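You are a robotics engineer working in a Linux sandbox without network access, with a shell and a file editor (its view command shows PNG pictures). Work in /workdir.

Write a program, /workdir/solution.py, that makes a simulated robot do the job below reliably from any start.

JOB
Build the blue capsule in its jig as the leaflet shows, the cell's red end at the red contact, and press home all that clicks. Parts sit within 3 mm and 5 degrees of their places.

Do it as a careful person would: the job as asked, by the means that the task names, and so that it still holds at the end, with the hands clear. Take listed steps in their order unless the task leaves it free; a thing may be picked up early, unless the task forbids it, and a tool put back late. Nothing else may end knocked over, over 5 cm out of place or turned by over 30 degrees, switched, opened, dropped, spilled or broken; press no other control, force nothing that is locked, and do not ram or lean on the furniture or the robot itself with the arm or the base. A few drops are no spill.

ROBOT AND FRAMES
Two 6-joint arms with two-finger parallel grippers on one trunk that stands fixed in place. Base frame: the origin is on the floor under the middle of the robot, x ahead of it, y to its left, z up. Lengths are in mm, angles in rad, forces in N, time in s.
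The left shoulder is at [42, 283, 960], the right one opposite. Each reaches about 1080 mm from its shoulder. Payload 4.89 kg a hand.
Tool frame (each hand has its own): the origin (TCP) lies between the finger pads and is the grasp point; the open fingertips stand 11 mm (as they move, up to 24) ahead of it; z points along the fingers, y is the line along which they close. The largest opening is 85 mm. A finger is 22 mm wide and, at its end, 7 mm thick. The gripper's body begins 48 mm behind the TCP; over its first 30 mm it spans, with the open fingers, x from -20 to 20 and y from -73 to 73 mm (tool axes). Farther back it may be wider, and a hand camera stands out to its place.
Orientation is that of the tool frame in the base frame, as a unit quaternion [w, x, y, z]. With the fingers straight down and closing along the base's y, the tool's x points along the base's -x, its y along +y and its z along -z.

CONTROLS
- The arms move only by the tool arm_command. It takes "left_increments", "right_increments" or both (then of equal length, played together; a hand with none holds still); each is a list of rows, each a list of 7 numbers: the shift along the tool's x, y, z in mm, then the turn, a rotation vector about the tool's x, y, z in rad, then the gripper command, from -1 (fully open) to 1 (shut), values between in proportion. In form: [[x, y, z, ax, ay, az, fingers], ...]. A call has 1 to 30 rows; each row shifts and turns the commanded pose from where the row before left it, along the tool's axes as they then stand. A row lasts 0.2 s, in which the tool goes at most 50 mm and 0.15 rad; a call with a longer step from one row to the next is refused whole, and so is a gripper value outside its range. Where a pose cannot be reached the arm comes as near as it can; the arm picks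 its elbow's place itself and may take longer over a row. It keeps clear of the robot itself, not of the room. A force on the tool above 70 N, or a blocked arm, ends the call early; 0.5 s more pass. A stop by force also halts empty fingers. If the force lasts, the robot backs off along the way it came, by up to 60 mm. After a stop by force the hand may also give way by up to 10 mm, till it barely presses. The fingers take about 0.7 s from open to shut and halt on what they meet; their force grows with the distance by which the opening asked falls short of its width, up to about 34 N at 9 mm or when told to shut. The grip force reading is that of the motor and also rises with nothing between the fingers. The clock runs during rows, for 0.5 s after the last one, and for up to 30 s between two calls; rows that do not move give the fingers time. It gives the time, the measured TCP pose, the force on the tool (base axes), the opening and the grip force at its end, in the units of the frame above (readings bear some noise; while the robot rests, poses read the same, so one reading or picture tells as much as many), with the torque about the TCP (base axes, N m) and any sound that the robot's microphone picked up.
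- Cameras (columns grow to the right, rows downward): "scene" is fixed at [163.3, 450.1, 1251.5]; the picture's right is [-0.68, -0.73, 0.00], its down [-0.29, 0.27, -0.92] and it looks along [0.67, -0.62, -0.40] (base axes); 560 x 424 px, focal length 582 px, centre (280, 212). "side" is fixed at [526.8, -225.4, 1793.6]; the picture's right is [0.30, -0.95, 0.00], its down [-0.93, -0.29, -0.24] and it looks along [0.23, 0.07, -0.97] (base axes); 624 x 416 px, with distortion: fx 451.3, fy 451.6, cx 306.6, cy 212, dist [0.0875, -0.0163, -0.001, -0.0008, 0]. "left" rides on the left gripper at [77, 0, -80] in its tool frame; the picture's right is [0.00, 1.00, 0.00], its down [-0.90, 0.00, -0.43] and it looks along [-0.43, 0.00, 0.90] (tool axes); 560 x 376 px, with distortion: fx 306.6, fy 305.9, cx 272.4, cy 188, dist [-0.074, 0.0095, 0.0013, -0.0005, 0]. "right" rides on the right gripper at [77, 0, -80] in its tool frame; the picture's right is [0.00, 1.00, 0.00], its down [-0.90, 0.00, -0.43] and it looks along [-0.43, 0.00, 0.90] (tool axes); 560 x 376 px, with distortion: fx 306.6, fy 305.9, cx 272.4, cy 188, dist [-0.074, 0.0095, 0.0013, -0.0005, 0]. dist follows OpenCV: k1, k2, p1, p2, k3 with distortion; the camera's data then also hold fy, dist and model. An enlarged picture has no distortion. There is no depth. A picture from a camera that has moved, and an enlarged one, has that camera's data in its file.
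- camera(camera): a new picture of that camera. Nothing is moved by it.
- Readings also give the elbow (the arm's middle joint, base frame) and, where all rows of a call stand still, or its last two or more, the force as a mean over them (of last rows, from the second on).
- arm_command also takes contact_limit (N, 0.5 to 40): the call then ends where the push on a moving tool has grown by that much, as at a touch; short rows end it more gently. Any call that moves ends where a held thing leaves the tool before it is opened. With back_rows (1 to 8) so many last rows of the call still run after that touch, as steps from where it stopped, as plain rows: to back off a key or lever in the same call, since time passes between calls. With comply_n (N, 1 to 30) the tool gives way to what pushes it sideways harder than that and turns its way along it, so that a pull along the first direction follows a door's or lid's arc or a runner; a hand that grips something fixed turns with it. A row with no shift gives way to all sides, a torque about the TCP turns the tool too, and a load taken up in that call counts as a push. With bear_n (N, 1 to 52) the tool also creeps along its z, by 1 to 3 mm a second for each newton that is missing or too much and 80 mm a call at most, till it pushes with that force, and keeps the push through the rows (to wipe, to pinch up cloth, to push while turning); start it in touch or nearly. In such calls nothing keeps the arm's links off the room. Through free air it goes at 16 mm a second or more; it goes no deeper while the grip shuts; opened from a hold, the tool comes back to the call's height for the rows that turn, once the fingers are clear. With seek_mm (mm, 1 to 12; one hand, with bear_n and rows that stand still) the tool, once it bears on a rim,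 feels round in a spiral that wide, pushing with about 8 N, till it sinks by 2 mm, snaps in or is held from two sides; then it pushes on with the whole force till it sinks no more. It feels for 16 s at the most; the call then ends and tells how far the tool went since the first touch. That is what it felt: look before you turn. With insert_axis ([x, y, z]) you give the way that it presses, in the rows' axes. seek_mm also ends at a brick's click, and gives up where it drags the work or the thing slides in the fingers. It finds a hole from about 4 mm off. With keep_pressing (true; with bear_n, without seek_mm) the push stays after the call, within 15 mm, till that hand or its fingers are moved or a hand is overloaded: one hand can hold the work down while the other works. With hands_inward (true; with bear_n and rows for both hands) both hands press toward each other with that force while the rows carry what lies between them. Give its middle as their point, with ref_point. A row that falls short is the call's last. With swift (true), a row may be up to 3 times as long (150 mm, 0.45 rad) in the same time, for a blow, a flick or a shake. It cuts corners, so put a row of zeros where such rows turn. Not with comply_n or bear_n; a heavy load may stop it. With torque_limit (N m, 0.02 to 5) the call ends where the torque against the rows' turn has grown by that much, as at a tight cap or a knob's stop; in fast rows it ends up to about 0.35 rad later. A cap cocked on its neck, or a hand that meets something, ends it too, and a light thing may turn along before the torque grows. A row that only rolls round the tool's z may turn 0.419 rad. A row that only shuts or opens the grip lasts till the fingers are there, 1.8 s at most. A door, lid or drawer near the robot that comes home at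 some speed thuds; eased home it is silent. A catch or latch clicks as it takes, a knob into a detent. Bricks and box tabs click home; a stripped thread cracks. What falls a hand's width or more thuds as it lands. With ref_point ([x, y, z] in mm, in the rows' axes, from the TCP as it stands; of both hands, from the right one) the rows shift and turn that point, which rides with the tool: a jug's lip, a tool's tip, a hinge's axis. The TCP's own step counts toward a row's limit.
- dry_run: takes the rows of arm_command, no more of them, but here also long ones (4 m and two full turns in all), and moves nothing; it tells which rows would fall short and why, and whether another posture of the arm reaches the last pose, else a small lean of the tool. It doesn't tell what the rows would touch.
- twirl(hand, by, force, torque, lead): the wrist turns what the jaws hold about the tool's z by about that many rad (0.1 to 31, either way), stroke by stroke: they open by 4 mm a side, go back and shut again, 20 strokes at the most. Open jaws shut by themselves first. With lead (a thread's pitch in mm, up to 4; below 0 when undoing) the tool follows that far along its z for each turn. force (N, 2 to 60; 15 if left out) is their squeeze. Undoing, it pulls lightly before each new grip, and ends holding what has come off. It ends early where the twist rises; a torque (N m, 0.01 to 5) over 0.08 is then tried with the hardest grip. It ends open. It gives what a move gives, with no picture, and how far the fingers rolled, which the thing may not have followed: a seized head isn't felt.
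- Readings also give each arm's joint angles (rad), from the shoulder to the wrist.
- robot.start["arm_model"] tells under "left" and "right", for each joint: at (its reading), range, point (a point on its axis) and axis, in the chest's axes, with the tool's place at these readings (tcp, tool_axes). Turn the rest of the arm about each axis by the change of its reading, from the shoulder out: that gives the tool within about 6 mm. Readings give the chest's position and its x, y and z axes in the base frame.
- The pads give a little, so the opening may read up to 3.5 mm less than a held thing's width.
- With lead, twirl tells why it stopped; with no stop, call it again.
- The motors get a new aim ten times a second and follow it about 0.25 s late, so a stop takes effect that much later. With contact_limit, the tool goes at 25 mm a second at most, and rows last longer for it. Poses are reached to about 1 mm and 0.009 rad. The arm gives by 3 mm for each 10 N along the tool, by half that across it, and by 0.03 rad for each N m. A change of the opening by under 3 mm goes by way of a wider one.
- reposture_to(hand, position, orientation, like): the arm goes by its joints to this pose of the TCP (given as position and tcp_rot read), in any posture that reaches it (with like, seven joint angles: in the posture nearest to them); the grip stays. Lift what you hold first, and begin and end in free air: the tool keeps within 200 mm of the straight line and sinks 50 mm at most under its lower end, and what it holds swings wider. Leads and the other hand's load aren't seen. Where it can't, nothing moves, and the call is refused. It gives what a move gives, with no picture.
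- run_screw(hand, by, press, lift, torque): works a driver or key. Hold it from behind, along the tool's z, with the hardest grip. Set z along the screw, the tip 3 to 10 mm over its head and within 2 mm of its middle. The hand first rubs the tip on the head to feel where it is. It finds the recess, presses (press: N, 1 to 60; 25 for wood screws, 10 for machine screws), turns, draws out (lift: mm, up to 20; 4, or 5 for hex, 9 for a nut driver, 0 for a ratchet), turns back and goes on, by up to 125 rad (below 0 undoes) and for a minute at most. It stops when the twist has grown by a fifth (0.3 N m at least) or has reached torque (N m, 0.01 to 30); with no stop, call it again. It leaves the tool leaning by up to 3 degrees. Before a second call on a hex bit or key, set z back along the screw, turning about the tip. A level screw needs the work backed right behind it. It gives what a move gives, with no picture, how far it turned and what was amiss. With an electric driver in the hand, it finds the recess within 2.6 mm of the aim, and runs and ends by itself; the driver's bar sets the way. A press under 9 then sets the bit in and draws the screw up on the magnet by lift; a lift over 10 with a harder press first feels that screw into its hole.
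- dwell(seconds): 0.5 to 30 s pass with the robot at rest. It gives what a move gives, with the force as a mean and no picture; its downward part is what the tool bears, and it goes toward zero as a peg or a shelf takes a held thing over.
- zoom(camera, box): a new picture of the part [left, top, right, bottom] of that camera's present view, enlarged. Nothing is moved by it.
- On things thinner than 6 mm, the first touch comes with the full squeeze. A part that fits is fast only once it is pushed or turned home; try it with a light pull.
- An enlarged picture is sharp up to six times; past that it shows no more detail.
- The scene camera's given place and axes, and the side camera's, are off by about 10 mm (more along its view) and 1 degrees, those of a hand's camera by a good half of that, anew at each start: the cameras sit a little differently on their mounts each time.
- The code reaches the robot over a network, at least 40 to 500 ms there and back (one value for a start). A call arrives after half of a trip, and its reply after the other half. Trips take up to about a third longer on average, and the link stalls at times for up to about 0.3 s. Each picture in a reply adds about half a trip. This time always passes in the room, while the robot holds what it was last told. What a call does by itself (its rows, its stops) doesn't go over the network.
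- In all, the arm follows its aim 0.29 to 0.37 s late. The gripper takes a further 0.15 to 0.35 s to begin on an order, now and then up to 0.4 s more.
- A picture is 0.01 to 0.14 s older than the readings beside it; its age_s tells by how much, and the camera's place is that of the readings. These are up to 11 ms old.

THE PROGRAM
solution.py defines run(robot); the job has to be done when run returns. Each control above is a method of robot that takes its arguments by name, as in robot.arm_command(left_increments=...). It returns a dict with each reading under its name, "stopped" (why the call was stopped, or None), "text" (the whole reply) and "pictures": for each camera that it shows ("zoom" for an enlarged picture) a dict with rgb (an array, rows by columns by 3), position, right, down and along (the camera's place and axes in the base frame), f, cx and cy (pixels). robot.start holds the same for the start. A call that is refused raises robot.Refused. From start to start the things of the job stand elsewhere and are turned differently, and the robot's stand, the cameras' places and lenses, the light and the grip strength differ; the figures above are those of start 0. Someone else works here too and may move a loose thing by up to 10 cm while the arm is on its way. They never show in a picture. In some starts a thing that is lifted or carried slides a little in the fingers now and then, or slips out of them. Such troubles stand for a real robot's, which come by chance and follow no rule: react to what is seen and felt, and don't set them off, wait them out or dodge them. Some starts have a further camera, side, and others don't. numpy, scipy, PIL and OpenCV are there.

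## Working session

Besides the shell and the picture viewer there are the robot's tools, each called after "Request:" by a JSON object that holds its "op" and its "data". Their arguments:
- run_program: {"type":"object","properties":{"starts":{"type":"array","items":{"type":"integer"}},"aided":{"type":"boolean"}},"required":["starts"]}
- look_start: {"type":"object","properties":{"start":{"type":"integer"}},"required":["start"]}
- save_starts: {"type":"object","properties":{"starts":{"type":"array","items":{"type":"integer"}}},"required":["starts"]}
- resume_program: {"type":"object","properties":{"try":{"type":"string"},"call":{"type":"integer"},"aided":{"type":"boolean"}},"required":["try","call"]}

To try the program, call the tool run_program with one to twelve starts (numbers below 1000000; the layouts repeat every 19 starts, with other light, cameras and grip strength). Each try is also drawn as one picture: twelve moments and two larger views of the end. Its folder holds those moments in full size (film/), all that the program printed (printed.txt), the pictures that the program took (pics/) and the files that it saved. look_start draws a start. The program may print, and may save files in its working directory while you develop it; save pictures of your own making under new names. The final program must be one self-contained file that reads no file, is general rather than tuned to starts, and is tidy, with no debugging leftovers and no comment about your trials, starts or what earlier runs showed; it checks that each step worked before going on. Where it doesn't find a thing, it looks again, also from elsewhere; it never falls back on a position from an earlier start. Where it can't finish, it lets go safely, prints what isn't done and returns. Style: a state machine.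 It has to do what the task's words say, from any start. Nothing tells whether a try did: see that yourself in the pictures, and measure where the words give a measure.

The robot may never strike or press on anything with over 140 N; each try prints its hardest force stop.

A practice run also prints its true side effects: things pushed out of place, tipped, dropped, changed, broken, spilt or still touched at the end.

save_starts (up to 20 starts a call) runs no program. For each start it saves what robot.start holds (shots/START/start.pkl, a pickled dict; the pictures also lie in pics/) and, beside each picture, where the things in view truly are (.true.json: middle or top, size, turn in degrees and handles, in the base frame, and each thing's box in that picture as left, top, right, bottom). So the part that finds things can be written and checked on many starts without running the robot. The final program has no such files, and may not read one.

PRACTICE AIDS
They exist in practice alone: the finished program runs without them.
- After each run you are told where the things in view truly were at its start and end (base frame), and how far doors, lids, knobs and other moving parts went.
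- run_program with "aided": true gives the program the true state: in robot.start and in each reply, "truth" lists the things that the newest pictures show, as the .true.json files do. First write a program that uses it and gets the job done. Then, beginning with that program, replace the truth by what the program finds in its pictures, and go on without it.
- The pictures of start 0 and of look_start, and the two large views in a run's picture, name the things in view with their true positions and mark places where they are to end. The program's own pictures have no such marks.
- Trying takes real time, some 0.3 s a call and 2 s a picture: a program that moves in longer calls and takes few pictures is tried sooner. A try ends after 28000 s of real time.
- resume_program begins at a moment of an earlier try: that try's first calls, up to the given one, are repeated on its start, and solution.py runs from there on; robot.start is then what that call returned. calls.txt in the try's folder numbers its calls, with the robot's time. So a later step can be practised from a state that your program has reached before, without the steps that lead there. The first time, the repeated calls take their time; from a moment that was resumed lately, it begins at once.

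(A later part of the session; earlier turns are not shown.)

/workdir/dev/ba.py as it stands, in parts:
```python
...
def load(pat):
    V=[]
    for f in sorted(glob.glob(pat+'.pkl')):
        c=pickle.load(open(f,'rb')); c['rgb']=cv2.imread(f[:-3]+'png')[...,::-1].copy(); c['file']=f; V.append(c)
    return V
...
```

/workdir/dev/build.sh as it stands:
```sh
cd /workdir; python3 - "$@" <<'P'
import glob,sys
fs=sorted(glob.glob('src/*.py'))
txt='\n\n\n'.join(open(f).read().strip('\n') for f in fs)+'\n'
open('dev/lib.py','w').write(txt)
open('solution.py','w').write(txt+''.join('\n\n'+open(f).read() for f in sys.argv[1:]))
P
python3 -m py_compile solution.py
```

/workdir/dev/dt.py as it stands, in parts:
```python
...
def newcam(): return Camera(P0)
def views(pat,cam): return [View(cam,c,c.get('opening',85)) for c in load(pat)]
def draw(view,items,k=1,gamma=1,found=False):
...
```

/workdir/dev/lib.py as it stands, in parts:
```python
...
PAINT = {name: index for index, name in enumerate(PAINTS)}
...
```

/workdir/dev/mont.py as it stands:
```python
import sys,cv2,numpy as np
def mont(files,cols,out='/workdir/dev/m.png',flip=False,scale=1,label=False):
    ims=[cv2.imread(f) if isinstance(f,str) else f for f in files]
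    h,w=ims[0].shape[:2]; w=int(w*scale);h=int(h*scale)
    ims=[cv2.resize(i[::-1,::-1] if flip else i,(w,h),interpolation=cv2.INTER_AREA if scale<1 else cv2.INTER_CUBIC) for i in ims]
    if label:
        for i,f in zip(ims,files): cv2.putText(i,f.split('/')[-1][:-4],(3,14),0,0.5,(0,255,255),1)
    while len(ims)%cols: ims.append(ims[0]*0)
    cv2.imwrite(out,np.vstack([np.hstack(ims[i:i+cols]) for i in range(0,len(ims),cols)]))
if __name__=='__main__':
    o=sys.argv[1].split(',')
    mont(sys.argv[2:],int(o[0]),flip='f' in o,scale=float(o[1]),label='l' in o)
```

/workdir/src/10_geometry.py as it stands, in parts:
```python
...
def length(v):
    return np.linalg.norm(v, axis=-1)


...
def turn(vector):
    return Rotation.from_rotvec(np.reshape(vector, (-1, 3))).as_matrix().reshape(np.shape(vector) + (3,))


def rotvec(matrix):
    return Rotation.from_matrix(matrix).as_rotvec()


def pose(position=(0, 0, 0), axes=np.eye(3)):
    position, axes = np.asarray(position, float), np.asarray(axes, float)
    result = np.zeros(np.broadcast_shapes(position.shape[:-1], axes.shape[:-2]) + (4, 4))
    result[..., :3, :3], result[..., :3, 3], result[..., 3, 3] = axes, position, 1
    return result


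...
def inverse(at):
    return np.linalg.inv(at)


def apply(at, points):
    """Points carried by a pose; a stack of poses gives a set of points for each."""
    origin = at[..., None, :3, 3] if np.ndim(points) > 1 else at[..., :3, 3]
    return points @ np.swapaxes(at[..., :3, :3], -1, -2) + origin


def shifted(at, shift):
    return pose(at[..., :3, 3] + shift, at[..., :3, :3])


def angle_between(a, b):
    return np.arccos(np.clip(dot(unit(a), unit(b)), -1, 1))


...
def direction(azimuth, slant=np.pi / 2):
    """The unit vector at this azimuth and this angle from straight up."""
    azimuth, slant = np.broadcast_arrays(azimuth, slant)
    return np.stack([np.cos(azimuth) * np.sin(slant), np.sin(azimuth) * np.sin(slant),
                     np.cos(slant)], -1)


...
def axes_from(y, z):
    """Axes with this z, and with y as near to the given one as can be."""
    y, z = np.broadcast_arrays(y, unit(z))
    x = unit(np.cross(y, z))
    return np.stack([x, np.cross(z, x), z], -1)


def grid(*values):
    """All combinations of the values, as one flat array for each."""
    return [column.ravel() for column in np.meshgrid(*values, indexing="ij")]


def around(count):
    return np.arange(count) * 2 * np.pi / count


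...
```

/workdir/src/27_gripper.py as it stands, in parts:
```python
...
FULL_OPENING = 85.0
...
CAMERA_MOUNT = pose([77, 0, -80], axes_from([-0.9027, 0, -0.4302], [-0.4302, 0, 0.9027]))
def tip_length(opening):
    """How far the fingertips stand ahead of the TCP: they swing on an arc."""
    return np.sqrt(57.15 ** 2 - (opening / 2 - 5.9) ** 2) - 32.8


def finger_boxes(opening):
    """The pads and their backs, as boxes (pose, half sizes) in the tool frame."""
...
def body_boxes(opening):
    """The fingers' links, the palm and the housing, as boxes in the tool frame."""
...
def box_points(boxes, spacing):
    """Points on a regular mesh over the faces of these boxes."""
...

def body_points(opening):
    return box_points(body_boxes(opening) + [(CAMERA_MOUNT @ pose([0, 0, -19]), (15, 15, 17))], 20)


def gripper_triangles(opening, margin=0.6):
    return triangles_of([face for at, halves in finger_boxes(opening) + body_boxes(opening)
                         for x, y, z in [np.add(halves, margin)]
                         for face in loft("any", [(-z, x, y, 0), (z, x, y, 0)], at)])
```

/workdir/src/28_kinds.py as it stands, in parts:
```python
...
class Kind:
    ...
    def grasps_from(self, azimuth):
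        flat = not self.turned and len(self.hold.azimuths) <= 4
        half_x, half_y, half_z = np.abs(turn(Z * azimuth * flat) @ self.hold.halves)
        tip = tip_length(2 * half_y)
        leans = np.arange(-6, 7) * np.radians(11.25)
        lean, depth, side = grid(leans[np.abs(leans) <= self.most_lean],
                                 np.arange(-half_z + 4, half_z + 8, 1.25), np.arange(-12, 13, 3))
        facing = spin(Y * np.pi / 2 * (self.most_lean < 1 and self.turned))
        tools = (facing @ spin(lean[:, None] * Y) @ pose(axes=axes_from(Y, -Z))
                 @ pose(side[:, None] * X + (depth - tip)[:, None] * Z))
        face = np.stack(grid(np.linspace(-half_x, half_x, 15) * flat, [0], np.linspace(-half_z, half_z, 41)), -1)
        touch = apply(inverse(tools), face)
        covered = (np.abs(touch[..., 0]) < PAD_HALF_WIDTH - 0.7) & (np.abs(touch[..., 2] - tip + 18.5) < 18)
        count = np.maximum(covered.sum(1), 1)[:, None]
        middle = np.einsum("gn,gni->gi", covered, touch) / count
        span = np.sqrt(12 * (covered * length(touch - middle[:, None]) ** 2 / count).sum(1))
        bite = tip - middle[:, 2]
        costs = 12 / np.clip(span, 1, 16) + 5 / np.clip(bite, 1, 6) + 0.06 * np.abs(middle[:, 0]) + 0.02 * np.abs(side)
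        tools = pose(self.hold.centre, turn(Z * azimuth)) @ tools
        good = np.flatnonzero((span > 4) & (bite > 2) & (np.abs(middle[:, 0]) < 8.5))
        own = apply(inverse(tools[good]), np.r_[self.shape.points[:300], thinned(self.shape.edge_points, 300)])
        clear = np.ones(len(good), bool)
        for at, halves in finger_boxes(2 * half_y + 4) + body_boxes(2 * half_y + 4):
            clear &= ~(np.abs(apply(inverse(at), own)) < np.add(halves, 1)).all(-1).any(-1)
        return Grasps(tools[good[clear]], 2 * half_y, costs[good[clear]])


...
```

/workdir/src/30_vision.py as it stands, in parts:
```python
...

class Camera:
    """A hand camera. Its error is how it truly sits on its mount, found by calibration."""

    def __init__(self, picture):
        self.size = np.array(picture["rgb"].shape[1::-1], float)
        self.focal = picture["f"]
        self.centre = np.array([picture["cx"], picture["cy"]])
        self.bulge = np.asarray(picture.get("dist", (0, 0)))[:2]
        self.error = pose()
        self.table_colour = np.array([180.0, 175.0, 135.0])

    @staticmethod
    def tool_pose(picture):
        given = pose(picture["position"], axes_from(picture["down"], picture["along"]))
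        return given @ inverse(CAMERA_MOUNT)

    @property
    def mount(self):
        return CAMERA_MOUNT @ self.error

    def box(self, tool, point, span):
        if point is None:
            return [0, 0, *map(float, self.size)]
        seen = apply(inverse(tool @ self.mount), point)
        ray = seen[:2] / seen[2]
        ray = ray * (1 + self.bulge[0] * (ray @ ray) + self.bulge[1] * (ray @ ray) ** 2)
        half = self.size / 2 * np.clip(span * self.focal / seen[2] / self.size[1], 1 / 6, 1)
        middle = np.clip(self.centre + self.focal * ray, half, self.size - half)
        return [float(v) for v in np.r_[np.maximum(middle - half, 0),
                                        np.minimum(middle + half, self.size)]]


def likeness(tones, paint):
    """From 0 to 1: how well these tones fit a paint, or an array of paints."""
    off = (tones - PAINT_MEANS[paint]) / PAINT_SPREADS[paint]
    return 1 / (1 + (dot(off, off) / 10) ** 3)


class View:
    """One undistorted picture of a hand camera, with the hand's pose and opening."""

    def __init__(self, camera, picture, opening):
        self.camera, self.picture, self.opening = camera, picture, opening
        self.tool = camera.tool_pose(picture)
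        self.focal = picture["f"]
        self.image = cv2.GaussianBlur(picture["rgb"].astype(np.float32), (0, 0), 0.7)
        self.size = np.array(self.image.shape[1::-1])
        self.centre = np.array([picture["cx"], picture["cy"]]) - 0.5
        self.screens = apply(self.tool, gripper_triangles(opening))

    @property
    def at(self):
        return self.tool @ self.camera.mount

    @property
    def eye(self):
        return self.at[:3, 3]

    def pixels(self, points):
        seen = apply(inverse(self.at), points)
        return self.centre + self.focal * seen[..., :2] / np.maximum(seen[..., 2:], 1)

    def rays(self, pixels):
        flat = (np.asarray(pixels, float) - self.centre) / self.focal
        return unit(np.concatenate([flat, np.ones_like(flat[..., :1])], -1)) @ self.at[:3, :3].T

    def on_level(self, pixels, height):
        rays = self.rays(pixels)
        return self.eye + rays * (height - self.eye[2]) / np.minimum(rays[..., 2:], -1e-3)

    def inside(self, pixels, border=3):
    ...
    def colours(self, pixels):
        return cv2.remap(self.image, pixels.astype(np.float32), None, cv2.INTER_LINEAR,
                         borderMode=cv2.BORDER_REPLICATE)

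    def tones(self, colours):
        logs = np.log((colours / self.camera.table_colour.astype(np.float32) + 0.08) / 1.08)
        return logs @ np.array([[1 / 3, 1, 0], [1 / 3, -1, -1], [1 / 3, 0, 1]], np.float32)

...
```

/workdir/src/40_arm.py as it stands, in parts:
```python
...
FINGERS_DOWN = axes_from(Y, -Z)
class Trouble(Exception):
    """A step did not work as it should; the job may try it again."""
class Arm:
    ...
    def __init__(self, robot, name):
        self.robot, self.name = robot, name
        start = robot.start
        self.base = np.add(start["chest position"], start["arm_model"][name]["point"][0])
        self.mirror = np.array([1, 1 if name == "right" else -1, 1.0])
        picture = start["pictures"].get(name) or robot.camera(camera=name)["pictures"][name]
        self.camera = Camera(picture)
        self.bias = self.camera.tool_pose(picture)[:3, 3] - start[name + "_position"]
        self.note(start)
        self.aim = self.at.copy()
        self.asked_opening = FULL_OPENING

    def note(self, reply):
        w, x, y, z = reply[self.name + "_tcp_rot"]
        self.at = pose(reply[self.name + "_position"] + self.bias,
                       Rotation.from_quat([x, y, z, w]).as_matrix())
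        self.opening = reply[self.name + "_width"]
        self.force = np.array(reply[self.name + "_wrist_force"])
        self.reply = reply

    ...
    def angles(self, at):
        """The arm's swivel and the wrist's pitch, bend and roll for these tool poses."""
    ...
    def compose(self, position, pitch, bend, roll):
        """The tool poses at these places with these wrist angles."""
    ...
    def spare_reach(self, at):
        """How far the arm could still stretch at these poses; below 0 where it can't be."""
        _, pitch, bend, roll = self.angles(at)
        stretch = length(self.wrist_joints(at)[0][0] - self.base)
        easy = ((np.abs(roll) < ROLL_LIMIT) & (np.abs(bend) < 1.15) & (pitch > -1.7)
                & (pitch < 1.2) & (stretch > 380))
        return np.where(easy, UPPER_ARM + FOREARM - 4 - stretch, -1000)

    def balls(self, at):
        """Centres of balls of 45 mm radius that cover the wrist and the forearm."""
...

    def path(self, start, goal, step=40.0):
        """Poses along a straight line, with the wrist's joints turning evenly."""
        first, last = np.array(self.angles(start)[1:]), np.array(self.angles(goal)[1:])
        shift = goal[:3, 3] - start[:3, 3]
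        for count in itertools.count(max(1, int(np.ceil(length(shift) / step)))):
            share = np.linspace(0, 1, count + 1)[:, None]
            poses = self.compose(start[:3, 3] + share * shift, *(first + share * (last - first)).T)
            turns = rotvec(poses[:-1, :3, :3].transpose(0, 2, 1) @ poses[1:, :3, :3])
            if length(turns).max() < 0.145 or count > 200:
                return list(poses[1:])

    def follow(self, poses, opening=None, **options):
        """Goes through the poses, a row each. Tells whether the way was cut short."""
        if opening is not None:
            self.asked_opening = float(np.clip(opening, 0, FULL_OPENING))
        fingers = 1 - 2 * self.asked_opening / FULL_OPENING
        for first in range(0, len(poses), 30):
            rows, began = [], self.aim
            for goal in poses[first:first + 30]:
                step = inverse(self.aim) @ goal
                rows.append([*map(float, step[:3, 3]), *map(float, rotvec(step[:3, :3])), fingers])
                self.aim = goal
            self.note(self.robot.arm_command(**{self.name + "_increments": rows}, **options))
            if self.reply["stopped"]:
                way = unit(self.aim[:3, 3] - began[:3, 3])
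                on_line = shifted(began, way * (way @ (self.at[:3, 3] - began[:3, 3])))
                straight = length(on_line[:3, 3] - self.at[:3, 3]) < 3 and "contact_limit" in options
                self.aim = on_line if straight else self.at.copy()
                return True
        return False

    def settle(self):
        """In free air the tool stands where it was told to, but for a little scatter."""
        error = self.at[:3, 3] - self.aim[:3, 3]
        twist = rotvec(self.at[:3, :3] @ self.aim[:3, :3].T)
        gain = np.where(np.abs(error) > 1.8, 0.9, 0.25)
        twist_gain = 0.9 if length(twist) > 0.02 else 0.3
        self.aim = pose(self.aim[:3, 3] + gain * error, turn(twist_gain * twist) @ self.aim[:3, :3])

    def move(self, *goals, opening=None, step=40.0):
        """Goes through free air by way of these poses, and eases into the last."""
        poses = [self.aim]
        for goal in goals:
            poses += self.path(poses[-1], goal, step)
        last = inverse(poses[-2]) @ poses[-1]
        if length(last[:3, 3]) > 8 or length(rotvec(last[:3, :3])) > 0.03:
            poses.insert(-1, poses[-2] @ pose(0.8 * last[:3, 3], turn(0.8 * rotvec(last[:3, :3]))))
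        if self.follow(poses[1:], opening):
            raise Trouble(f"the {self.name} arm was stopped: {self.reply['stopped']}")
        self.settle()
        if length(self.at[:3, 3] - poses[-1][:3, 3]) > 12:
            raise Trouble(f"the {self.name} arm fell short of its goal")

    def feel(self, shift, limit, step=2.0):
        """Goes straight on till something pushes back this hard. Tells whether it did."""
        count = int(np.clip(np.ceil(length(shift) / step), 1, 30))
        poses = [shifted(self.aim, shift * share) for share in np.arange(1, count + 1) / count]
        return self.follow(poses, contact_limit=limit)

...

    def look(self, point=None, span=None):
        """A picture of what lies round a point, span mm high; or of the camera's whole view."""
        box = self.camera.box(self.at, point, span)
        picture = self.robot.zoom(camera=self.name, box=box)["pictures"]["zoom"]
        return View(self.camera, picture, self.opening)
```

```bash
cd /workdir && python3 - <<'E'
s=open('src/30_vision.py').read()
a=s.index('class Camera:'); b=s.index('def likeness')
s=s[:a]+'''class Camera:
    """A hand camera.

    Calibration finds its error, which is how it truly sits on its mount, and its offset,
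    by which the readings of its arm differ from those of the other.
    """

    def __init__(self, picture):
        self.size = np.array(picture["rgb"].shape[1::-1], float)
        self.focal = picture["f"]
        self.centre = np.array([picture["cx"], picture["cy"]])
        self.bulge = np.asarray(picture.get("dist", (0, 0)))[:2]
        self.error, self.offset = pose(), np.zeros(3)
        self.table_colour = np.median(picture["rgb"], (0, 1))

    @property
    def mount(self):
        return CAMERA_MOUNT @ self.error

    def box(self, tool, point, span):
        """The part of the picture that shows a point and span mm round it."""
        seen = apply(inverse(tool @ self.mount), point)
        ray = seen[:2] / seen[2]
        ray = ray * (1 + self.bulge[0] * (ray @ ray) + self.bulge[1] * (ray @ ray) ** 2)
        half = self.size / 2 * np.clip(span * self.focal / seen[2] / self.size[1], 1 / 6, 1)
        middle = np.clip(self.centre + self.focal * ray, half, self.size - half)
        return np.r_[np.maximum(middle - half, 0), np.minimum(middle + half, self.size)]


def tool_pose(picture):
    return pose(picture["position"], axes_from(picture["down"], picture["along"])) @ inverse(CAMERA_MOUNT)


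'''+s[b:]
a=s.index('class View:'); b=s.index('    @property\n    def eye')
s=s[:a]+'''class View:
    """One undistorted picture of a hand camera. Its screens are triangles that hide things."""

    def __init__(self, camera, picture, screens):
        self.camera, self.picture, self.tool = camera, picture, tool_pose(picture)
        self.hands = self.screens = screens
        self.focal = picture["f"]
        self.size = np.array(picture["rgb"].shape[1::-1])
        self.centre = np.array([picture["cx"], picture["cy"]]) - 0.5
        self.image = cv2.GaussianBlur(picture["rgb"].astype(np.uint16) * 256, (0, 0), 0.7)
        self.exposure = 1.0
        self.gauge_exposure()

    def gauge_exposure(self):
        """Where much of the table shows, its brightness tells how the picture was exposed."""
        tones = self.tones(self.image[::6, ::6].reshape(-1, 3) / np.float32(256))
        table = likeness(tones * np.float32([0.9, 1, 1]), PAINT["table"]) > 0.5
        if table.mean() > 0.15:
            self.exposure *= float(np.exp(np.percentile(tones[table, 0], 60)))

    @property
    def at(self):
        return shifted(self.tool @ self.camera.mount, self.camera.offset)

'''+s[b:]
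s=s.replace('''                         borderMode=cv2.BORDER_REPLICATE)

    def tones(self, colours):
        logs = np.log((colours / self.camera.table_colour.astype(np.float32) + 0.08) / 1.08)
''','''                         borderMode=cv2.BORDER_REPLICATE) / np.float32(256)

    def tones(self, colours):
        logs = np.log((colours / np.float32(self.exposure * self.camera.table_colour) + 0.08) / 1.08)
''')
open('src/30_vision.py','w').write(s)

s=open('src/40_arm.py').read()
s=s.replace('''        self.bias = self.camera.tool_pose(picture)[:3, 3] - start[name + "_position"]
''','''        self.bias = tool_pose(picture)[:3, 3] - start[name + "_position"]
''')
s=s.replace('''reply[self.name + "_position"] + self.bias,''','''reply[self.name + "_position"] + self.bias + self.camera.offset,''')
a=s.index('    def path('); b=s.index('    def follow(')
s=s[:a]+'''    def path(self, start, goal, step=40.0, split=1):
        """Poses along a straight line, split of them to a row, with the wrist turning evenly."""
        first, last = np.array(self.angles(start)[1:]), np.array(self.angles(goal)[1:])
        shift = goal[:3, 3] - start[:3, 3]
        for count in itertools.count(max(1, int(np.ceil(length(shift) / step)))):
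            share = np.linspace(0, 1, count * split + 1)[:, None]
            poses = self.compose(start[:3, 3] + share * shift, *(first + share * (last - first)).T)
            turns = rotvec(poses[:-1, :3, :3].transpose(0, 2, 1) @ poses[1:, :3, :3])
            if length(turns).max() * split < 0.145 or count > 200:
                return poses[1:]

'''+s[b:]
a=s.index('    def move('); b=s.index('    def feel(')
s=s[:a]+'''    def fly(self, poses, opening=None):
        """Goes through these poses in free air, and eases into the last."""
        poses = [self.aim, *poses]
        last = inverse(poses[-2]) @ poses[-1]
        if length(last[:3, 3]) > 8 or length(rotvec(last[:3, :3])) > 0.03:
            poses.insert(-1, poses[-2] @ pose(0.8 * last[:3, 3], turn(0.8 * rotvec(last[:3, :3]))))
        if self.follow(poses[1:] + poses[-1:], opening):
            raise Trouble(f"the {self.name} arm was stopped: {self.reply['stopped']}")
        self.settle()
        if length(self.at[:3, 3] - poses[-1][:3, 3]) > 12:
            raise Trouble(f"the {self.name} arm fell short of its goal")

    def move(self, goal, opening=None, step=40.0):
        self.fly(self.path(self.aim, goal, step), opening)

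'''+s[b:]
s=s[:s.index('    def look(')]
open('src/40_arm.py','w').write(s)
s=open('src/27_gripper.py').read()
a=s.index('def body_points'); b=s.index('def gripper_triangles')
s=s[:a]+'''def fingertip_points(opening):
    points = box_points(finger_boxes(opening), 3.3)
    return points[points[:, 2] > tip_length(opening) - 26]


def body_points(opening):
    return box_points(body_boxes(opening) + [(CAMERA_MOUNT @ pose([0, 0, -19]), (15, 15, 17))], 22)


def hand_points(opening):
    return np.r_[box_points(finger_boxes(opening), 25), body_points(opening)]


'''+s[b:]
open('src/27_gripper.py','w').write(s)
s=open('src/28_kinds.py').read()
s=s.replace("np.arange(-half_z + 4, half_z + 8, 1.25)","np.arange(-half_z + 4, half_z + 8, max(1.1, half_z / 6))")
open('src/28_kinds.py','w').write(s)
s=open('dev/dt.py').read()
s=s.replace("View(cam,c,c.get('opening',85))","View(cam,c,c['hands'] if 'hands' in c else apply(tool_pose(c),gripper_triangles(c.get('opening',85))))")
open('dev/dt.py','w').write(s)
E
cat > src/45_bench.py <<'E'
# ------------------------------------------------------------------------------- bench

class Terrain:
    """The height of whatever stands on the table, for each square mm."""

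    CORNER, SIZE = np.array([450, -950]), np.array([900, 1600])

    def __init__(self, level, clouds):
        heights = np.full(self.SIZE.prod(), level, np.float32)
        for cloud in clouds:
            np.maximum.at(heights, self.cells(cloud), cloud[:, 2].astype(np.float32))
        self.maps = {0: heights.reshape(self.SIZE)}

    def cells(self, points):
        rows, columns = (np.clip(points[..., i] - (self.CORNER[i] - 0.5), 0, self.SIZE[i] - 1).astype(np.int32)
                         for i in (0, 1))
        return rows * self.SIZE[1] + columns

    def heights(self, points, margin):
        """The greatest height within margin mm of each point."""
        if margin not in self.maps:
            form = cv2.MORPH_ELLIPSE if margin < 25 else cv2.MORPH_RECT
            self.maps[margin] = cv2.dilate(self.maps[0], cv2.getStructuringElement(form, (2 * margin + 1,) * 2))
        return self.maps[margin].take(self.cells(points))

    def headroom(self, points, margin):
        return (points[..., 2] - self.heights(points, margin)).min(-1)


class Bench:
    """What is known of the table: its level, the leaflet, and the things on it."""

    def __init__(self):
        self.level = USUAL_LEVEL
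        self.leaflet = None
        self.things = []
        self.drawn = None, None

    def solids(self, but=()):
        solids = [(thing.kind.shape, thing.at) for thing in self.things if thing not in but]
        return solids + [(self.leaflet, pose())] * (self.leaflet is not None)

    def terrain(self, but=()):
        solids = self.solids(but)
        key = [self.level] + [(id(shape), at.tobytes()) for shape, at in solids]
        if key != self.drawn[0]:
            self.drawn = key, Terrain(self.level, [apply(at, shape.cloud) for shape, at in solids])
        return self.drawn[1]

    def screen(self, views, place, radius, but=()):
        """Tells the views which known things may hide what lies round a place."""
        for view in views:
            line = np.linspace(place, view.eye, 60)
            view.screens = np.concatenate([view.hands] + [
                apply(at, shape.triangles) for shape, at in self.solids(but)
                if length(line - apply(at, shape.middle)).min() < radius + shape.radius])
        return views


USUAL_LEVEL = 750.0  # a workbench's usual height, for the first look only
E
cat > src/50_hand.py <<'E'
# ------------------------------------------------------------------------------- hands

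class Hand(Arm):
    """An arm that finds its way over the bench, past the other arm and with its load."""

    def __init__(self, robot, name, bench):
        super().__init__(robot, name)
        self.bench, self.other = bench, None
        self.home = pose([480, -470, 1050] * self.mirror, FINGERS_DOWN)
        self.load = None  # the thing in the fingers, with its pose in the tool frame

    def bulk(self, at):
        """Centres of balls that cover the hand as well as the wrist and the forearm."""
        hand = np.array([[0, 0, -10], [0, 40, -65], [0, -40, -65], [60, 0, -100]])
        return np.concatenate([self.balls(at), apply(at, hand)], -2)

    def apart(self, at):
        """Whether the arm keeps clear of the other one at these poses."""
        return cKDTree(self.other.bulk(self.other.at)).query(self.bulk(at))[0].min(-1) > 115

    def headroom(self, at, openings):
        """How far all of the arm and its load stay above the things near them."""
        points = [hand_points(opening) for opening in openings]
        if self.load:
            points.append(apply(self.load.at, self.load.kind.shape.points[:200]))
        terrain = self.bench.terrain()
        return np.minimum(terrain.headroom(apply(at, np.concatenate(points)), 15),
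                          terrain.headroom(self.balls(at), 50) - 45)

    def route(self, goal, opening):
        """Rows that lead to the goal over all that is in between; None if there is no way."""
        halfway = self.path(self.aim, goal, split=2)
        halfway = halfway[len(halfway) // 2 - 1]
        for detour in ([], [(-120, 0, 0)], [(-240, 0, 30)], [(-100, -150, 60)]):
            stops = [self.aim, *(shifted(halfway, shift * self.mirror) for shift in detour), goal]
            way = np.concatenate([stops[:1]] + [self.path(*leg, split=4) for leg in itertools.pairwise(stops)])
            lack = np.maximum(FLYING_HEIGHT - self.headroom(way, {self.opening, opening}), 0)
            away = np.abs(np.arange(0, len(way), 4)[:, None] - np.arange(len(way)))
            lift = (lack - 5 * np.maximum(away - 3, 0)).max(1)
            rows = shifted(way[::4], lift[:, None] * Z)
            if lift.max() < 200 and ((self.spare_reach(rows) > 0) & self.apart(rows))[1:].all():
                rise = self.path(self.aim, rows[0], 25) if lift[0] > 2 else []
                return [*rise, *rows[1:], *(self.path(rows[-1], goal, 25) if lift[-1] else [])]
        return None

    def travel(self, goal, opening=None):
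        rows = self.route(goal, self.opening if opening is None else opening)
        if rows is None:
            raise Trouble(f"the {self.name} arm finds no clear way")
        self.fly(rows, opening)

    def park(self):
        if length(self.aim[:3, 3] - self.home[:3, 3]) > 20:
            self.travel(self.compose(self.home[:3, 3], 0 * self.aim[0, 0], 0 * self.aim[0, 0],
                                     np.clip(self.angles(self.aim)[3], -2, 2)))

    def vantages(self, point, distances, wish, aims=CAMERA_AIMS):
        """Poses from which the camera has a clear sight of a point, with their costs, best first.

        wish gives a cost for each pose and the direction from the point to its camera.
        """
        azimuth, slant, distance = grid(around(16), [0.02, 0.3, 0.55, 0.8, 1.05, 1.2, 1.3], distances)
        sights = direction(azimuth, slant)
        lines = point + sights[:, None] * np.arange(35, 200, 5)[:, None]
        clear = self.bench.terrain().headroom(lines, 4) > 0
        sight, roll, aim = grid(np.flatnonzero(clear), around(16), np.arange(len(aims)))
        sights, distance = sights[sight], distance[sight]
        axes = axes_from(Y + 0.01 * X, -sights) @ turn(roll[:, None] * Z) @ aims[aim]
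        tools = pose(point + sights * distance[:, None], axes) @ inverse(self.camera.mount)
        travel = (length(np.transpose(self.angles(tools)[1:]) - self.angles(self.aim)[1:])
                  + length(tools[:, :3, 3] - self.aim[:3, 3]) / 300)
        costs = (wish(tools, sights) + 2 * np.abs(np.log(distance / distances[0])) + 0.15 * travel
                 + 0.3 * angle_between(tools[:, :3, 2], -Z) ** 2 + 0.3 * angle_between(aims[aim, 2], Z))
        order = np.flatnonzero(self.spare_reach(tools) > 8)
        order = order[np.argsort(costs[order])]
        for batch in np.array_split(order, len(order) // 200 + 1):
            free = self.apart(tools[batch]) & (self.headroom(tools[batch], [FULL_OPENING]) > FLYING_HEIGHT)
            yield from zip(costs[batch[free]], tools[batch[free]])

    def go_and_see(self, point, distances, wish, aims=CAMERA_AIMS):
        for _, tool in itertools.islice(self.vantages(point, distances, wish, aims), 0, 200, 8):
            rows = self.route(tool, FULL_OPENING)
            if rows:
                return self.fly(rows, FULL_OPENING)
        raise Trouble(f"the {self.name} camera can't get a sight of {np.round(point)}")

    def picture(self, box):
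        picture = self.robot.zoom(camera=self.name, box=[float(side) for side in box])["pictures"]["zoom"]
        hands = [apply(hand.at, gripper_triangles(hand.opening)) for hand in (self, self.other)]
        return View(self.camera, picture, np.concatenate(hands))

    def look(self, point, span):
        """A picture of what lies round a point, span mm high."""
        return self.picture(self.camera.box(self.at, point, span))
E
python3 - <<'E'
s=open('/workdir/src/50_hand.py').read()
s=s.replace('''
class Hand(Arm):''','''
FLYING_HEIGHT = 20.0


def camera_aims(*angles):
    """Turns of a camera that put its target so many rad right of and below the picture's middle."""
    return turn(np.array([[down, -right, 0] for right, down in angles]))


CAMERA_AIMS = camera_aims((0, -0.15), (0, -0.38), (0, 0.1), (-0.45, -0.2), (0.45, -0.2))


class Hand(Arm):''',1)
s=s.replace('''self.compose(self.home[:3, 3], 0 * self.aim[0, 0], 0 * self.aim[0, 0],
                                     np.clip(self.angles(self.aim)[3], -2, 2)))''','''self.compose(self.home[:3, 3], *np.clip(self.angles(self.aim)[3], -2, 2) * Z))''')
open('/workdir/src/50_hand.py','w').write(s)
s=open('/workdir/src/45_bench.py').read()
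s=s.replace('''

USUAL_LEVEL = 750.0  # a workbench's usual height, for the first look only
''','').replace('''
class Terrain:''','''
USUAL_LEVEL = 750.0  # a workbench's usual height, for the first look only


class Terrain:''',1)
open('/workdir/src/45_bench.py','w').write(s)
E
cat > dev/collect2.py <<'E'
import pickle
def dump(name,v,**kw):
    cv2.imwrite(name+'.png',v.picture['rgb'][...,::-1])
    pickle.dump(dict({k:x for k,x in v.picture.items() if k!='rgb'},hands=v.hands,**kw),open(name+'.pkl','wb'))
def run(robot):
    b=Bench(); R,L=Hand(robot,'right',b),Hand(robot,'left',b); R.other,L.other=L,R
    for h in (R,L): h.park()
    for h in (L,R):
        for i,y in enumerate((-330,-130)):
            eye=np.array([470,y,1200])*h.mirror; P=np.array([930,-90,800.])
            h.travel(pose(eye,axes_from(Z,P-eye)@camera_aims((0,-.15))[0])@inverse(CAMERA_MOUNT),85)
            dump(f'ov{h.name[0]}{i}',h.look(P,620))
        h.park()
E
bash dev/build.sh dev/collect2.py; python3 - <<'E'
import sys; sys.path.insert(0,'/workdir/dev')
from dt import *
class Rb: pass
for s in range(19):
    r=Rb(); r.start=pickle.load(open(f'/workdir/shots/{s}/start.pkl','rb'))
    b=Bench(); R,L=Hand(r,'right',b),Hand(r,'left',b); R.other,L.other=L,R
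    print(s,R.at[:3,3].round(),np.round(R.angles(R.at),2),L.at[:3,3].round(),np.round(L.angles(L.at),2),[h.route(h.home,85) is not None for h in (R,L)])
for h in (L,R):
    for y in (-330,-130):
        eye=np.array([470,y,1200])*h.mirror; P=np.array([930,-90,800.])
        T=pose(eye,axes_from(Z,P-eye)@camera_aims((0,-.15))[0])@inverse(CAMERA_MOUNT); print(T[:3,3],np.round(h.angles(T),2),h.spare_reach(T))
E
(for i in $(seq 60); do ps aux --sort=-rss | head -4 | cut -c1-150; sleep 3; done > /tmp/ps.txt 2>&1 &)
```

```text
0 [ 509. -235. 1080.] [ 0.11 -0.    0.    0.11] [ 566.  218. 1051.] [ 0.13 -0.    0.    0.13] [True, True]
1 [ 595. -195. 1061.] [ 0.16 -0.    0.    0.16] [ 568.  306. 1028.] [-0.04 -0.    0.   -0.04] [True, True]
2 [ 668. -385. 1022.] [-0.16 -0.    0.   -0.16] [538. 156. 992.] [ 0.26 -0.    0.    0.26] [True, True]
3 [ 540. -339. 1003.] [-0.11 -0.    0.   -0.11] [ 532.  179. 1050.] [ 0.22 -0.    0.    0.22] [True, True]
4 [ 510. -231. 1076.] [ 0.12 -0.    0.    0.12] [ 659.  327. 1076.] [-0.07 -0.    0.   -0.07] [True, True]
5 [ 677. -382. 1016.] [-0.16 -0.   -0.   -0.16] [ 598.  197. 1084.] [ 0.16 -0.    0.    0.16] [True, True]
6 [ 547. -444. 1025.] [-0.33 -0.    0.   -0.33] [ 643.   68. 1015.] [ 0.34 -0.    0.    0.34] [True, True]
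7 [ 526. -188. 1082.] [ 0.2 -0.   0.   0.2] [ 616.  249. 1084.] [ 0.07 -0.    0.    0.07] [True, True]
8 [ 542. -144. 1074.] [ 0.28 -0.    0.    0.28] [ 537.  409. 1000.] [-0.26 -0.    0.   -0.26] [True, True]
9 [ 532. -177.  998.] [ 0.22 -0.    0.    0.22] [ 708.  320. 1031.] [-0.05 -0.    0.   -0.05] [True, True]
10 [ 574. -210. 1043.] [ 0.14 -0.    0.    0.14] [ 645.  351. 1083.] [-0.11 -0.    0.   -0.11] [True, True]
11 [ 526. -193. 1092.] [ 0.19 -0.    0.    0.19] [ 613.  337. 1082.] [-0.09 -0.    0.   -0.1 ] [True, True]
12 [ 620. -199. 1025.] [ 0.15 -0.    0.    0.15] [626. 289. 988.] [-0. -0.  0. -0.] [True, True]
13 [ 627. -233. 1007.] [ 0.09 -0.    0.    0.09] [ 534.  170. 1013.] [ 0.23 -0.    0.    0.23] [True, True]
14 [ 680. -262. 1017.] [ 0.04 -0.    0.    0.04] [ 677.  308. 1027.] [-0.04 -0.    0.   -0.04] [True, True]
15 [ 651. -451. 1017.] [-0.28 -0.    0.   -0.28] [ 534.  170. 1090.] [ 0.23 -0.    0.    0.23] [True, True]
16 [ 693. -415. 1004.] [-0.21 -0.    0.   -0.21] [554.  85. 990.] [ 0.37 -0.    0.    0.37] [True, True]
17 [ 578. -333. 1031.] [-0.09 -0.    0.   -0.09] [ 604.  171. 1043.] [ 0.2 -0.   0.   0.2] [True, True]
18 [ 502. -251. 1085.] [ 0.08 -0.    0.    0.08] [ 553.  269. 1076.] [ 0.03 -0.    0.    0.03] [True, True]
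[ 551.595  255.5   1188.994] [-0.21 -0.46  0.55 -0.81] 357.8983726075553
[ 568.297   82.988 1178.634] [ 0.34 -0.61  0.06 -0.09] 295.78881180819826
[ 566.759 -279.517 1179.553] [-0.16 -0.52  0.35 -0.54] 351.766572807498
[ 577.387 -120.662 1173.357] [ 0.36 -0.55 -0.14  0.23] 285.2574313095455
```

Request:
{"op": "run_program", "data": {"starts": [1,5,8,12,16]}}

```text
start 1: the program ran to its end; ended at 26 s after 12 calls; force stops 0; side effects: none; picture: runs/010_start1/film.png
truly, at the start (base frame, mm): rubber buffer middle [820.0, 296.0, 758.0], turned -39.0 degrees; rubber buffer middle [694.0, 57.0, 758.0], turned -89.0 degrees; brass sensor middle [775.0, 289.0, 757.0], turned -112.0 degrees; drying cartridge middle [800.0, 38.0, 758.0], turned -95.0 degrees; logger board middle [624.0, -292.0, 765.0], turned -172.0 degrees; green cell middle [892.0, 56.0, 749.0], turned -111.0 degrees; radio module middle [922.0, -28.0, 748.0], turned -120.0 degrees; beeper module middle [928.0, -176.0, 748.0], turned -76.0 degrees; upper shell middle [914.0, -421.0, 753.0], turned -167.0 degrees; push pin middle [706.0, -63.0, 751.0], turned 147.0 degrees; push pin middle [716.0, -460.0, 751.0], turned -176.0 degrees; rubber bung middle [925.0, -233.0, 747.0], turned 73.0 degrees; kitting block middle [691.0, -332.0, 749.0], turned -82.0 degrees; kitting block middle [787.0, 172.0, 749.0], turned -89.0 degrees; lower shell middle [808.0, -95.0, 771.0], turned -90.0 degrees
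truly, at the end (base frame, mm): rubber buffer middle [820.0, 296.0, 758.0], turned -39.0 degrees; rubber buffer middle [694.0, 57.0, 758.0], turned -89.0 degrees; brass sensor middle [775.0, 289.0, 757.0], turned -112.0 degrees; drying cartridge middle [800.0, 38.0, 758.0], turned -95.0 degrees; logger board middle [624.0, -292.0, 765.0], turned -172.0 degrees; green cell middle [892.0, 56.0, 749.0], turned -111.0 degrees; radio module middle [922.0, -28.0, 748.0], turned -120.0 degrees; beeper module middle [928.0, -176.0, 748.0], turned -76.0 degrees; upper shell middle [914.0, -421.0, 753.0], turned -167.0 degrees; push pin middle [706.0, -63.0, 751.0], turned 147.0 degrees; push pin middle [716.0, -460.0, 751.0], turned -176.0 degrees; rubber bung middle [925.0, -233.0, 747.0], turned 73.0 degrees; kitting block middle [691.0, -332.0, 749.0], turned -82.0 degrees

start 5: the program ran to its end; ended at 28 s after 12 calls; force stops 0; side effects: none; picture: runs/010_start5/film.png
truly, at the start (base frame, mm): rubber buffer middle [833.0, 73.0, 776.0], turned 146.0 degrees; rubber buffer middle [838.0, -77.0, 758.0], turned 59.0 degrees; brass sensor middle [872.0, 232.0, 751.0], turned -18.0 degrees; drying cartridge middle [866.0, 36.0, 776.0], turned -115.0 degrees; logger board middle [894.0, -562.0, 747.0], turned 175.0 degrees; green cell middle [766.0, -79.0, 749.0], turned 175.0 degrees; radio module middle [754.0, -135.0, 748.0], turned 77.0 degrees; beeper module middle [793.0, -498.0, 760.0], turned -22.0 degrees; upper shell middle [1065.0, -416.0, 753.0], turned -116.0 degrees; push pin middle [781.0, -219.0, 751.0], turned -99.0 degrees; push pin middle [969.0, -377.0, 751.0], turned -19.0 degrees; rubber bung middle [773.0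, -275.0, 747.0], turned 111.0 degrees; kitting block middle [828.0, -423.0, 749.0], turned -94.0 degrees; lower shell middle [908.0, -195.0, 771.0], turned -90.0 degrees
truly, at the end (base frame, mm): rubber buffer middle [833.0, 73.0, 776.0], turned 146.0 degrees; rubber buffer middle [838.0, -77.0, 758.0], turned 59.0 degrees; brass sensor middle [872.0, 232.0, 751.0], turned -18.0 degrees; drying cartridge middle [866.0, 36.0, 776.0], turned -115.0 degrees; logger board middle [894.0, -562.0, 747.0], turned 175.0 degrees; green cell middle [766.0, -79.0, 749.0], turned 175.0 degrees; radio module middle [754.0, -135.0, 748.0], turned 77.0 degrees; beeper module middle [793.0, -498.0, 760.0], turned -22.0 degrees; upper shell middle [1065.0, -416.0, 753.0], turned -116.0 degrees; push pin middle [781.0, -219.0, 751.0], turned -99.0 degrees; push pin middle [969.0, -377.0, 751.0], turned -19.0 degrees; rubber bung middle [773.0, -275.0, 747.0], turned 111.0 degrees

start 8: the program ran to its end; ended at 24 s after 12 calls; force stops 0; side effects: none; picture: runs/010_start8/film.png
truly, at the start (base frame, mm): rubber buffer middle [720.0, 165.0, 758.0], turned -119.0 degrees; rubber buffer middle [748.0, 305.0, 758.0], turned -178.0 degrees; brass sensor middle [754.0, -57.0, 757.0], turned -3.0 degrees; drying cartridge middle [786.0, 280.0, 758.0], turned -28.0 degrees; logger board middle [713.0, -145.0, 747.0], turned 36.0 degrees; green cell middle [698.0, 16.0, 749.0], turned -60.0 degrees; radio module middle [921.0, 285.0, 748.0], turned -73.0 degrees; beeper module middle [745.0, -7.0, 748.0], turned -88.0 degrees; upper shell middle [954.0, -391.0, 753.0], turned 77.0 degrees; push pin middle [1059.0, 171.0, 751.0], turned 46.0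 degrees; push pin middle [994.0, -236.0, 751.0], turned -137.0 degrees; rubber bung middle [711.0, -461.0, 747.0], turned 171.0 degrees
truly, at the end (base frame, mm): rubber buffer middle [720.0, 165.0, 758.0], turned -119.0 degrees; rubber buffer middle [748.0, 305.0, 758.0], turned -178.0 degrees; brass sensor middle [754.0, -57.0, 757.0], turned -3.0 degrees; drying cartridge middle [786.0, 280.0, 758.0], turned -28.0 degrees; logger board middle [713.0, -145.0, 747.0], turned 36.0 degrees; green cell middle [698.0, 16.0, 749.0], turned -60.0 degrees; radio module middle [921.0, 285.0, 748.0], turned -73.0 degrees; beeper module middle [745.0, -7.0, 748.0], turned -88.0 degrees; upper shell middle [954.0, -391.0, 753.0], turned 77.0 degrees; push pin middle [1059.0, 171.0, 751.0], turned 46.0 degrees; push pin middle [994.0, -236.0, 751.0], turned -137.0 degrees; rubber bung middle [711.0, -461.0, 747.0], turned 171.0 degrees

start 12: the program ran to its end; ended at 27 s after 12 calls; force stops 0; side effects: none; picture: runs/010_start12/film.png
truly, at the start (base frame, mm): rubber buffer middle [926.0, 105.0, 776.0], turned 170.0 degrees; rubber buffer middle [973.0, 115.0, 758.0], turned -9.0 degrees; brass sensor middle [745.0, -242.0, 757.0], turned -76.0 degrees; drying cartridge middle [707.0, 126.0, 758.0], turned 75.0 degrees; logger board middle [851.0, -542.0, 747.0], turned -79.0 degrees; green cell middle [712.0, -104.0, 749.0], turned -24.0 degrees; radio module middle [759.0, 222.0, 748.0], turned 167.0 degrees; beeper module middle [969.0, -321.0, 748.0], turned -167.0 degrees; upper shell middle [989.0, -426.0, 753.0], turned 0.0 degrees; push pin middle [765.0, 7.0, 751.0], turned -53.0 degrees; push pin middle [720.0, -180.0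, 751.0], turned -78.0 degrees; rubber bung middle [769.0, -294.0, 747.0], turned 25.0 degrees; kitting block middle [838.0, 120.0, 749.0], turned -90.0 degrees; lower shell middle [858.0, -145.0, 771.0], turned -90.0 degrees; kitting block middle [788.0, -390.0, 749.0], turned -90.0 degrees
truly, at the end (base frame, mm): rubber buffer middle [926.0, 105.0, 776.0], turned 170.0 degrees; rubber buffer middle [973.0, 115.0, 758.0], turned -9.0 degrees; brass sensor middle [745.0, -242.0, 757.0], turned -76.0 degrees; drying cartridge middle [707.0, 126.0, 758.0], turned 75.0 degrees; logger board middle [851.0, -542.0, 747.0], turned -79.0 degrees; green cell middle [712.0, -104.0, 749.0], turned -24.0 degrees; radio module middle [759.0, 222.0, 748.0], turned 167.0 degrees; beeper module middle [969.0, -321.0, 748.0], turned -167.0 degrees; upper shell middle [989.0, -426.0, 753.0], turned 0.0 degrees; push pin middle [765.0, 7.0, 751.0], turned -53.0 degrees; push pin middle [720.0, -180.0, 751.0], turned -78.0 degrees; rubber bung middle [769.0, -294.0, 747.0], turned 25.0 degrees; kitting block middle [788.0, -390.0, 749.0], turned -90.0 degrees

start 16: the program ran to its end; ended at 24 s after 12 calls; force stops 0; side effects: none; picture: runs/010_start16/film.png
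truly, at the start (base frame, mm): rubber buffer middle [735.0, -122.0, 758.0], turned -135.0 degrees; rubber buffer middle [1039.0, -260.0, 758.0], turned -10.0 degrees; brass sensor middle [875.0, 165.0, 757.0], turned -18.0 degrees; drying cartridge middle [819.0, 121.0, 758.0], turned 49.0 degrees; logger board middle [866.0, -434.0, 763.0], turned -178.0 degrees; green cell middle [794.0, -143.0, 749.0], turned 127.0 degrees; radio module middle [900.0, -92.0, 748.0], turned -69.0 degrees; beeper module middle [733.0, -579.0, 760.0], turned -20.0 degrees; upper shell middle [986.0, -635.0, 753.0], turned -142.0 degrees; push pin middle [763.0, -381.0, 751.0], turned -116.0 degrees; push pin middle [764.0, -245.0, 751.0], turned -155.0 degrees; rubber bung middle [937.0, -492.0, 747.0], turned 51.0 degrees; kitting block middle [792.0, -500.0, 749.0], turned -88.0 degrees; lower shell middle [908.0, -245.0, 771.0], turned -90.0 degrees; kitting block middle [888.0, 20.0, 749.0], turned -90.0 degrees
truly, at the end (base frame, mm): rubber buffer middle [735.0, -122.0, 758.0], turned -135.0 degrees; rubber buffer middle [1039.0, -260.0, 758.0], turned -10.0 degrees; brass sensor middle [875.0, 165.0, 757.0], turned -18.0 degrees; drying cartridge middle [819.0, 121.0, 758.0], turned 49.0 degrees; logger board middle [866.0, -434.0, 763.0], turned -178.0 degrees; green cell middle [794.0, -143.0, 749.0], turned 127.0 degrees; radio module middle [900.0, -92.0, 748.0], turned -69.0 degrees; beeper module middle [733.0, -579.0, 760.0], turned -20.0 degrees; upper shell middle [986.0, -635.0, 753.0], turned -142.0 degrees; push pin middle [763.0, -381.0, 751.0], turned -116.0 degrees; push pin middle [764.0, -245.0, 751.0], turned -155.0 degrees; rubber bung middle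 [937.0, -492.0, 747.0], turned 51.0 degrees; kitting block middle [792.0, -500.0, 749.0], turned -88.0 degrees
```

```bash
cd /workdir; sort -k6 -n -r /tmp/ps.txt | head -3; python3 dev/mont.py 4,0.8 runs/010_start{1,8,16}/ov{r0,r1,l1,l0}.png
```

```text
(no output)
```

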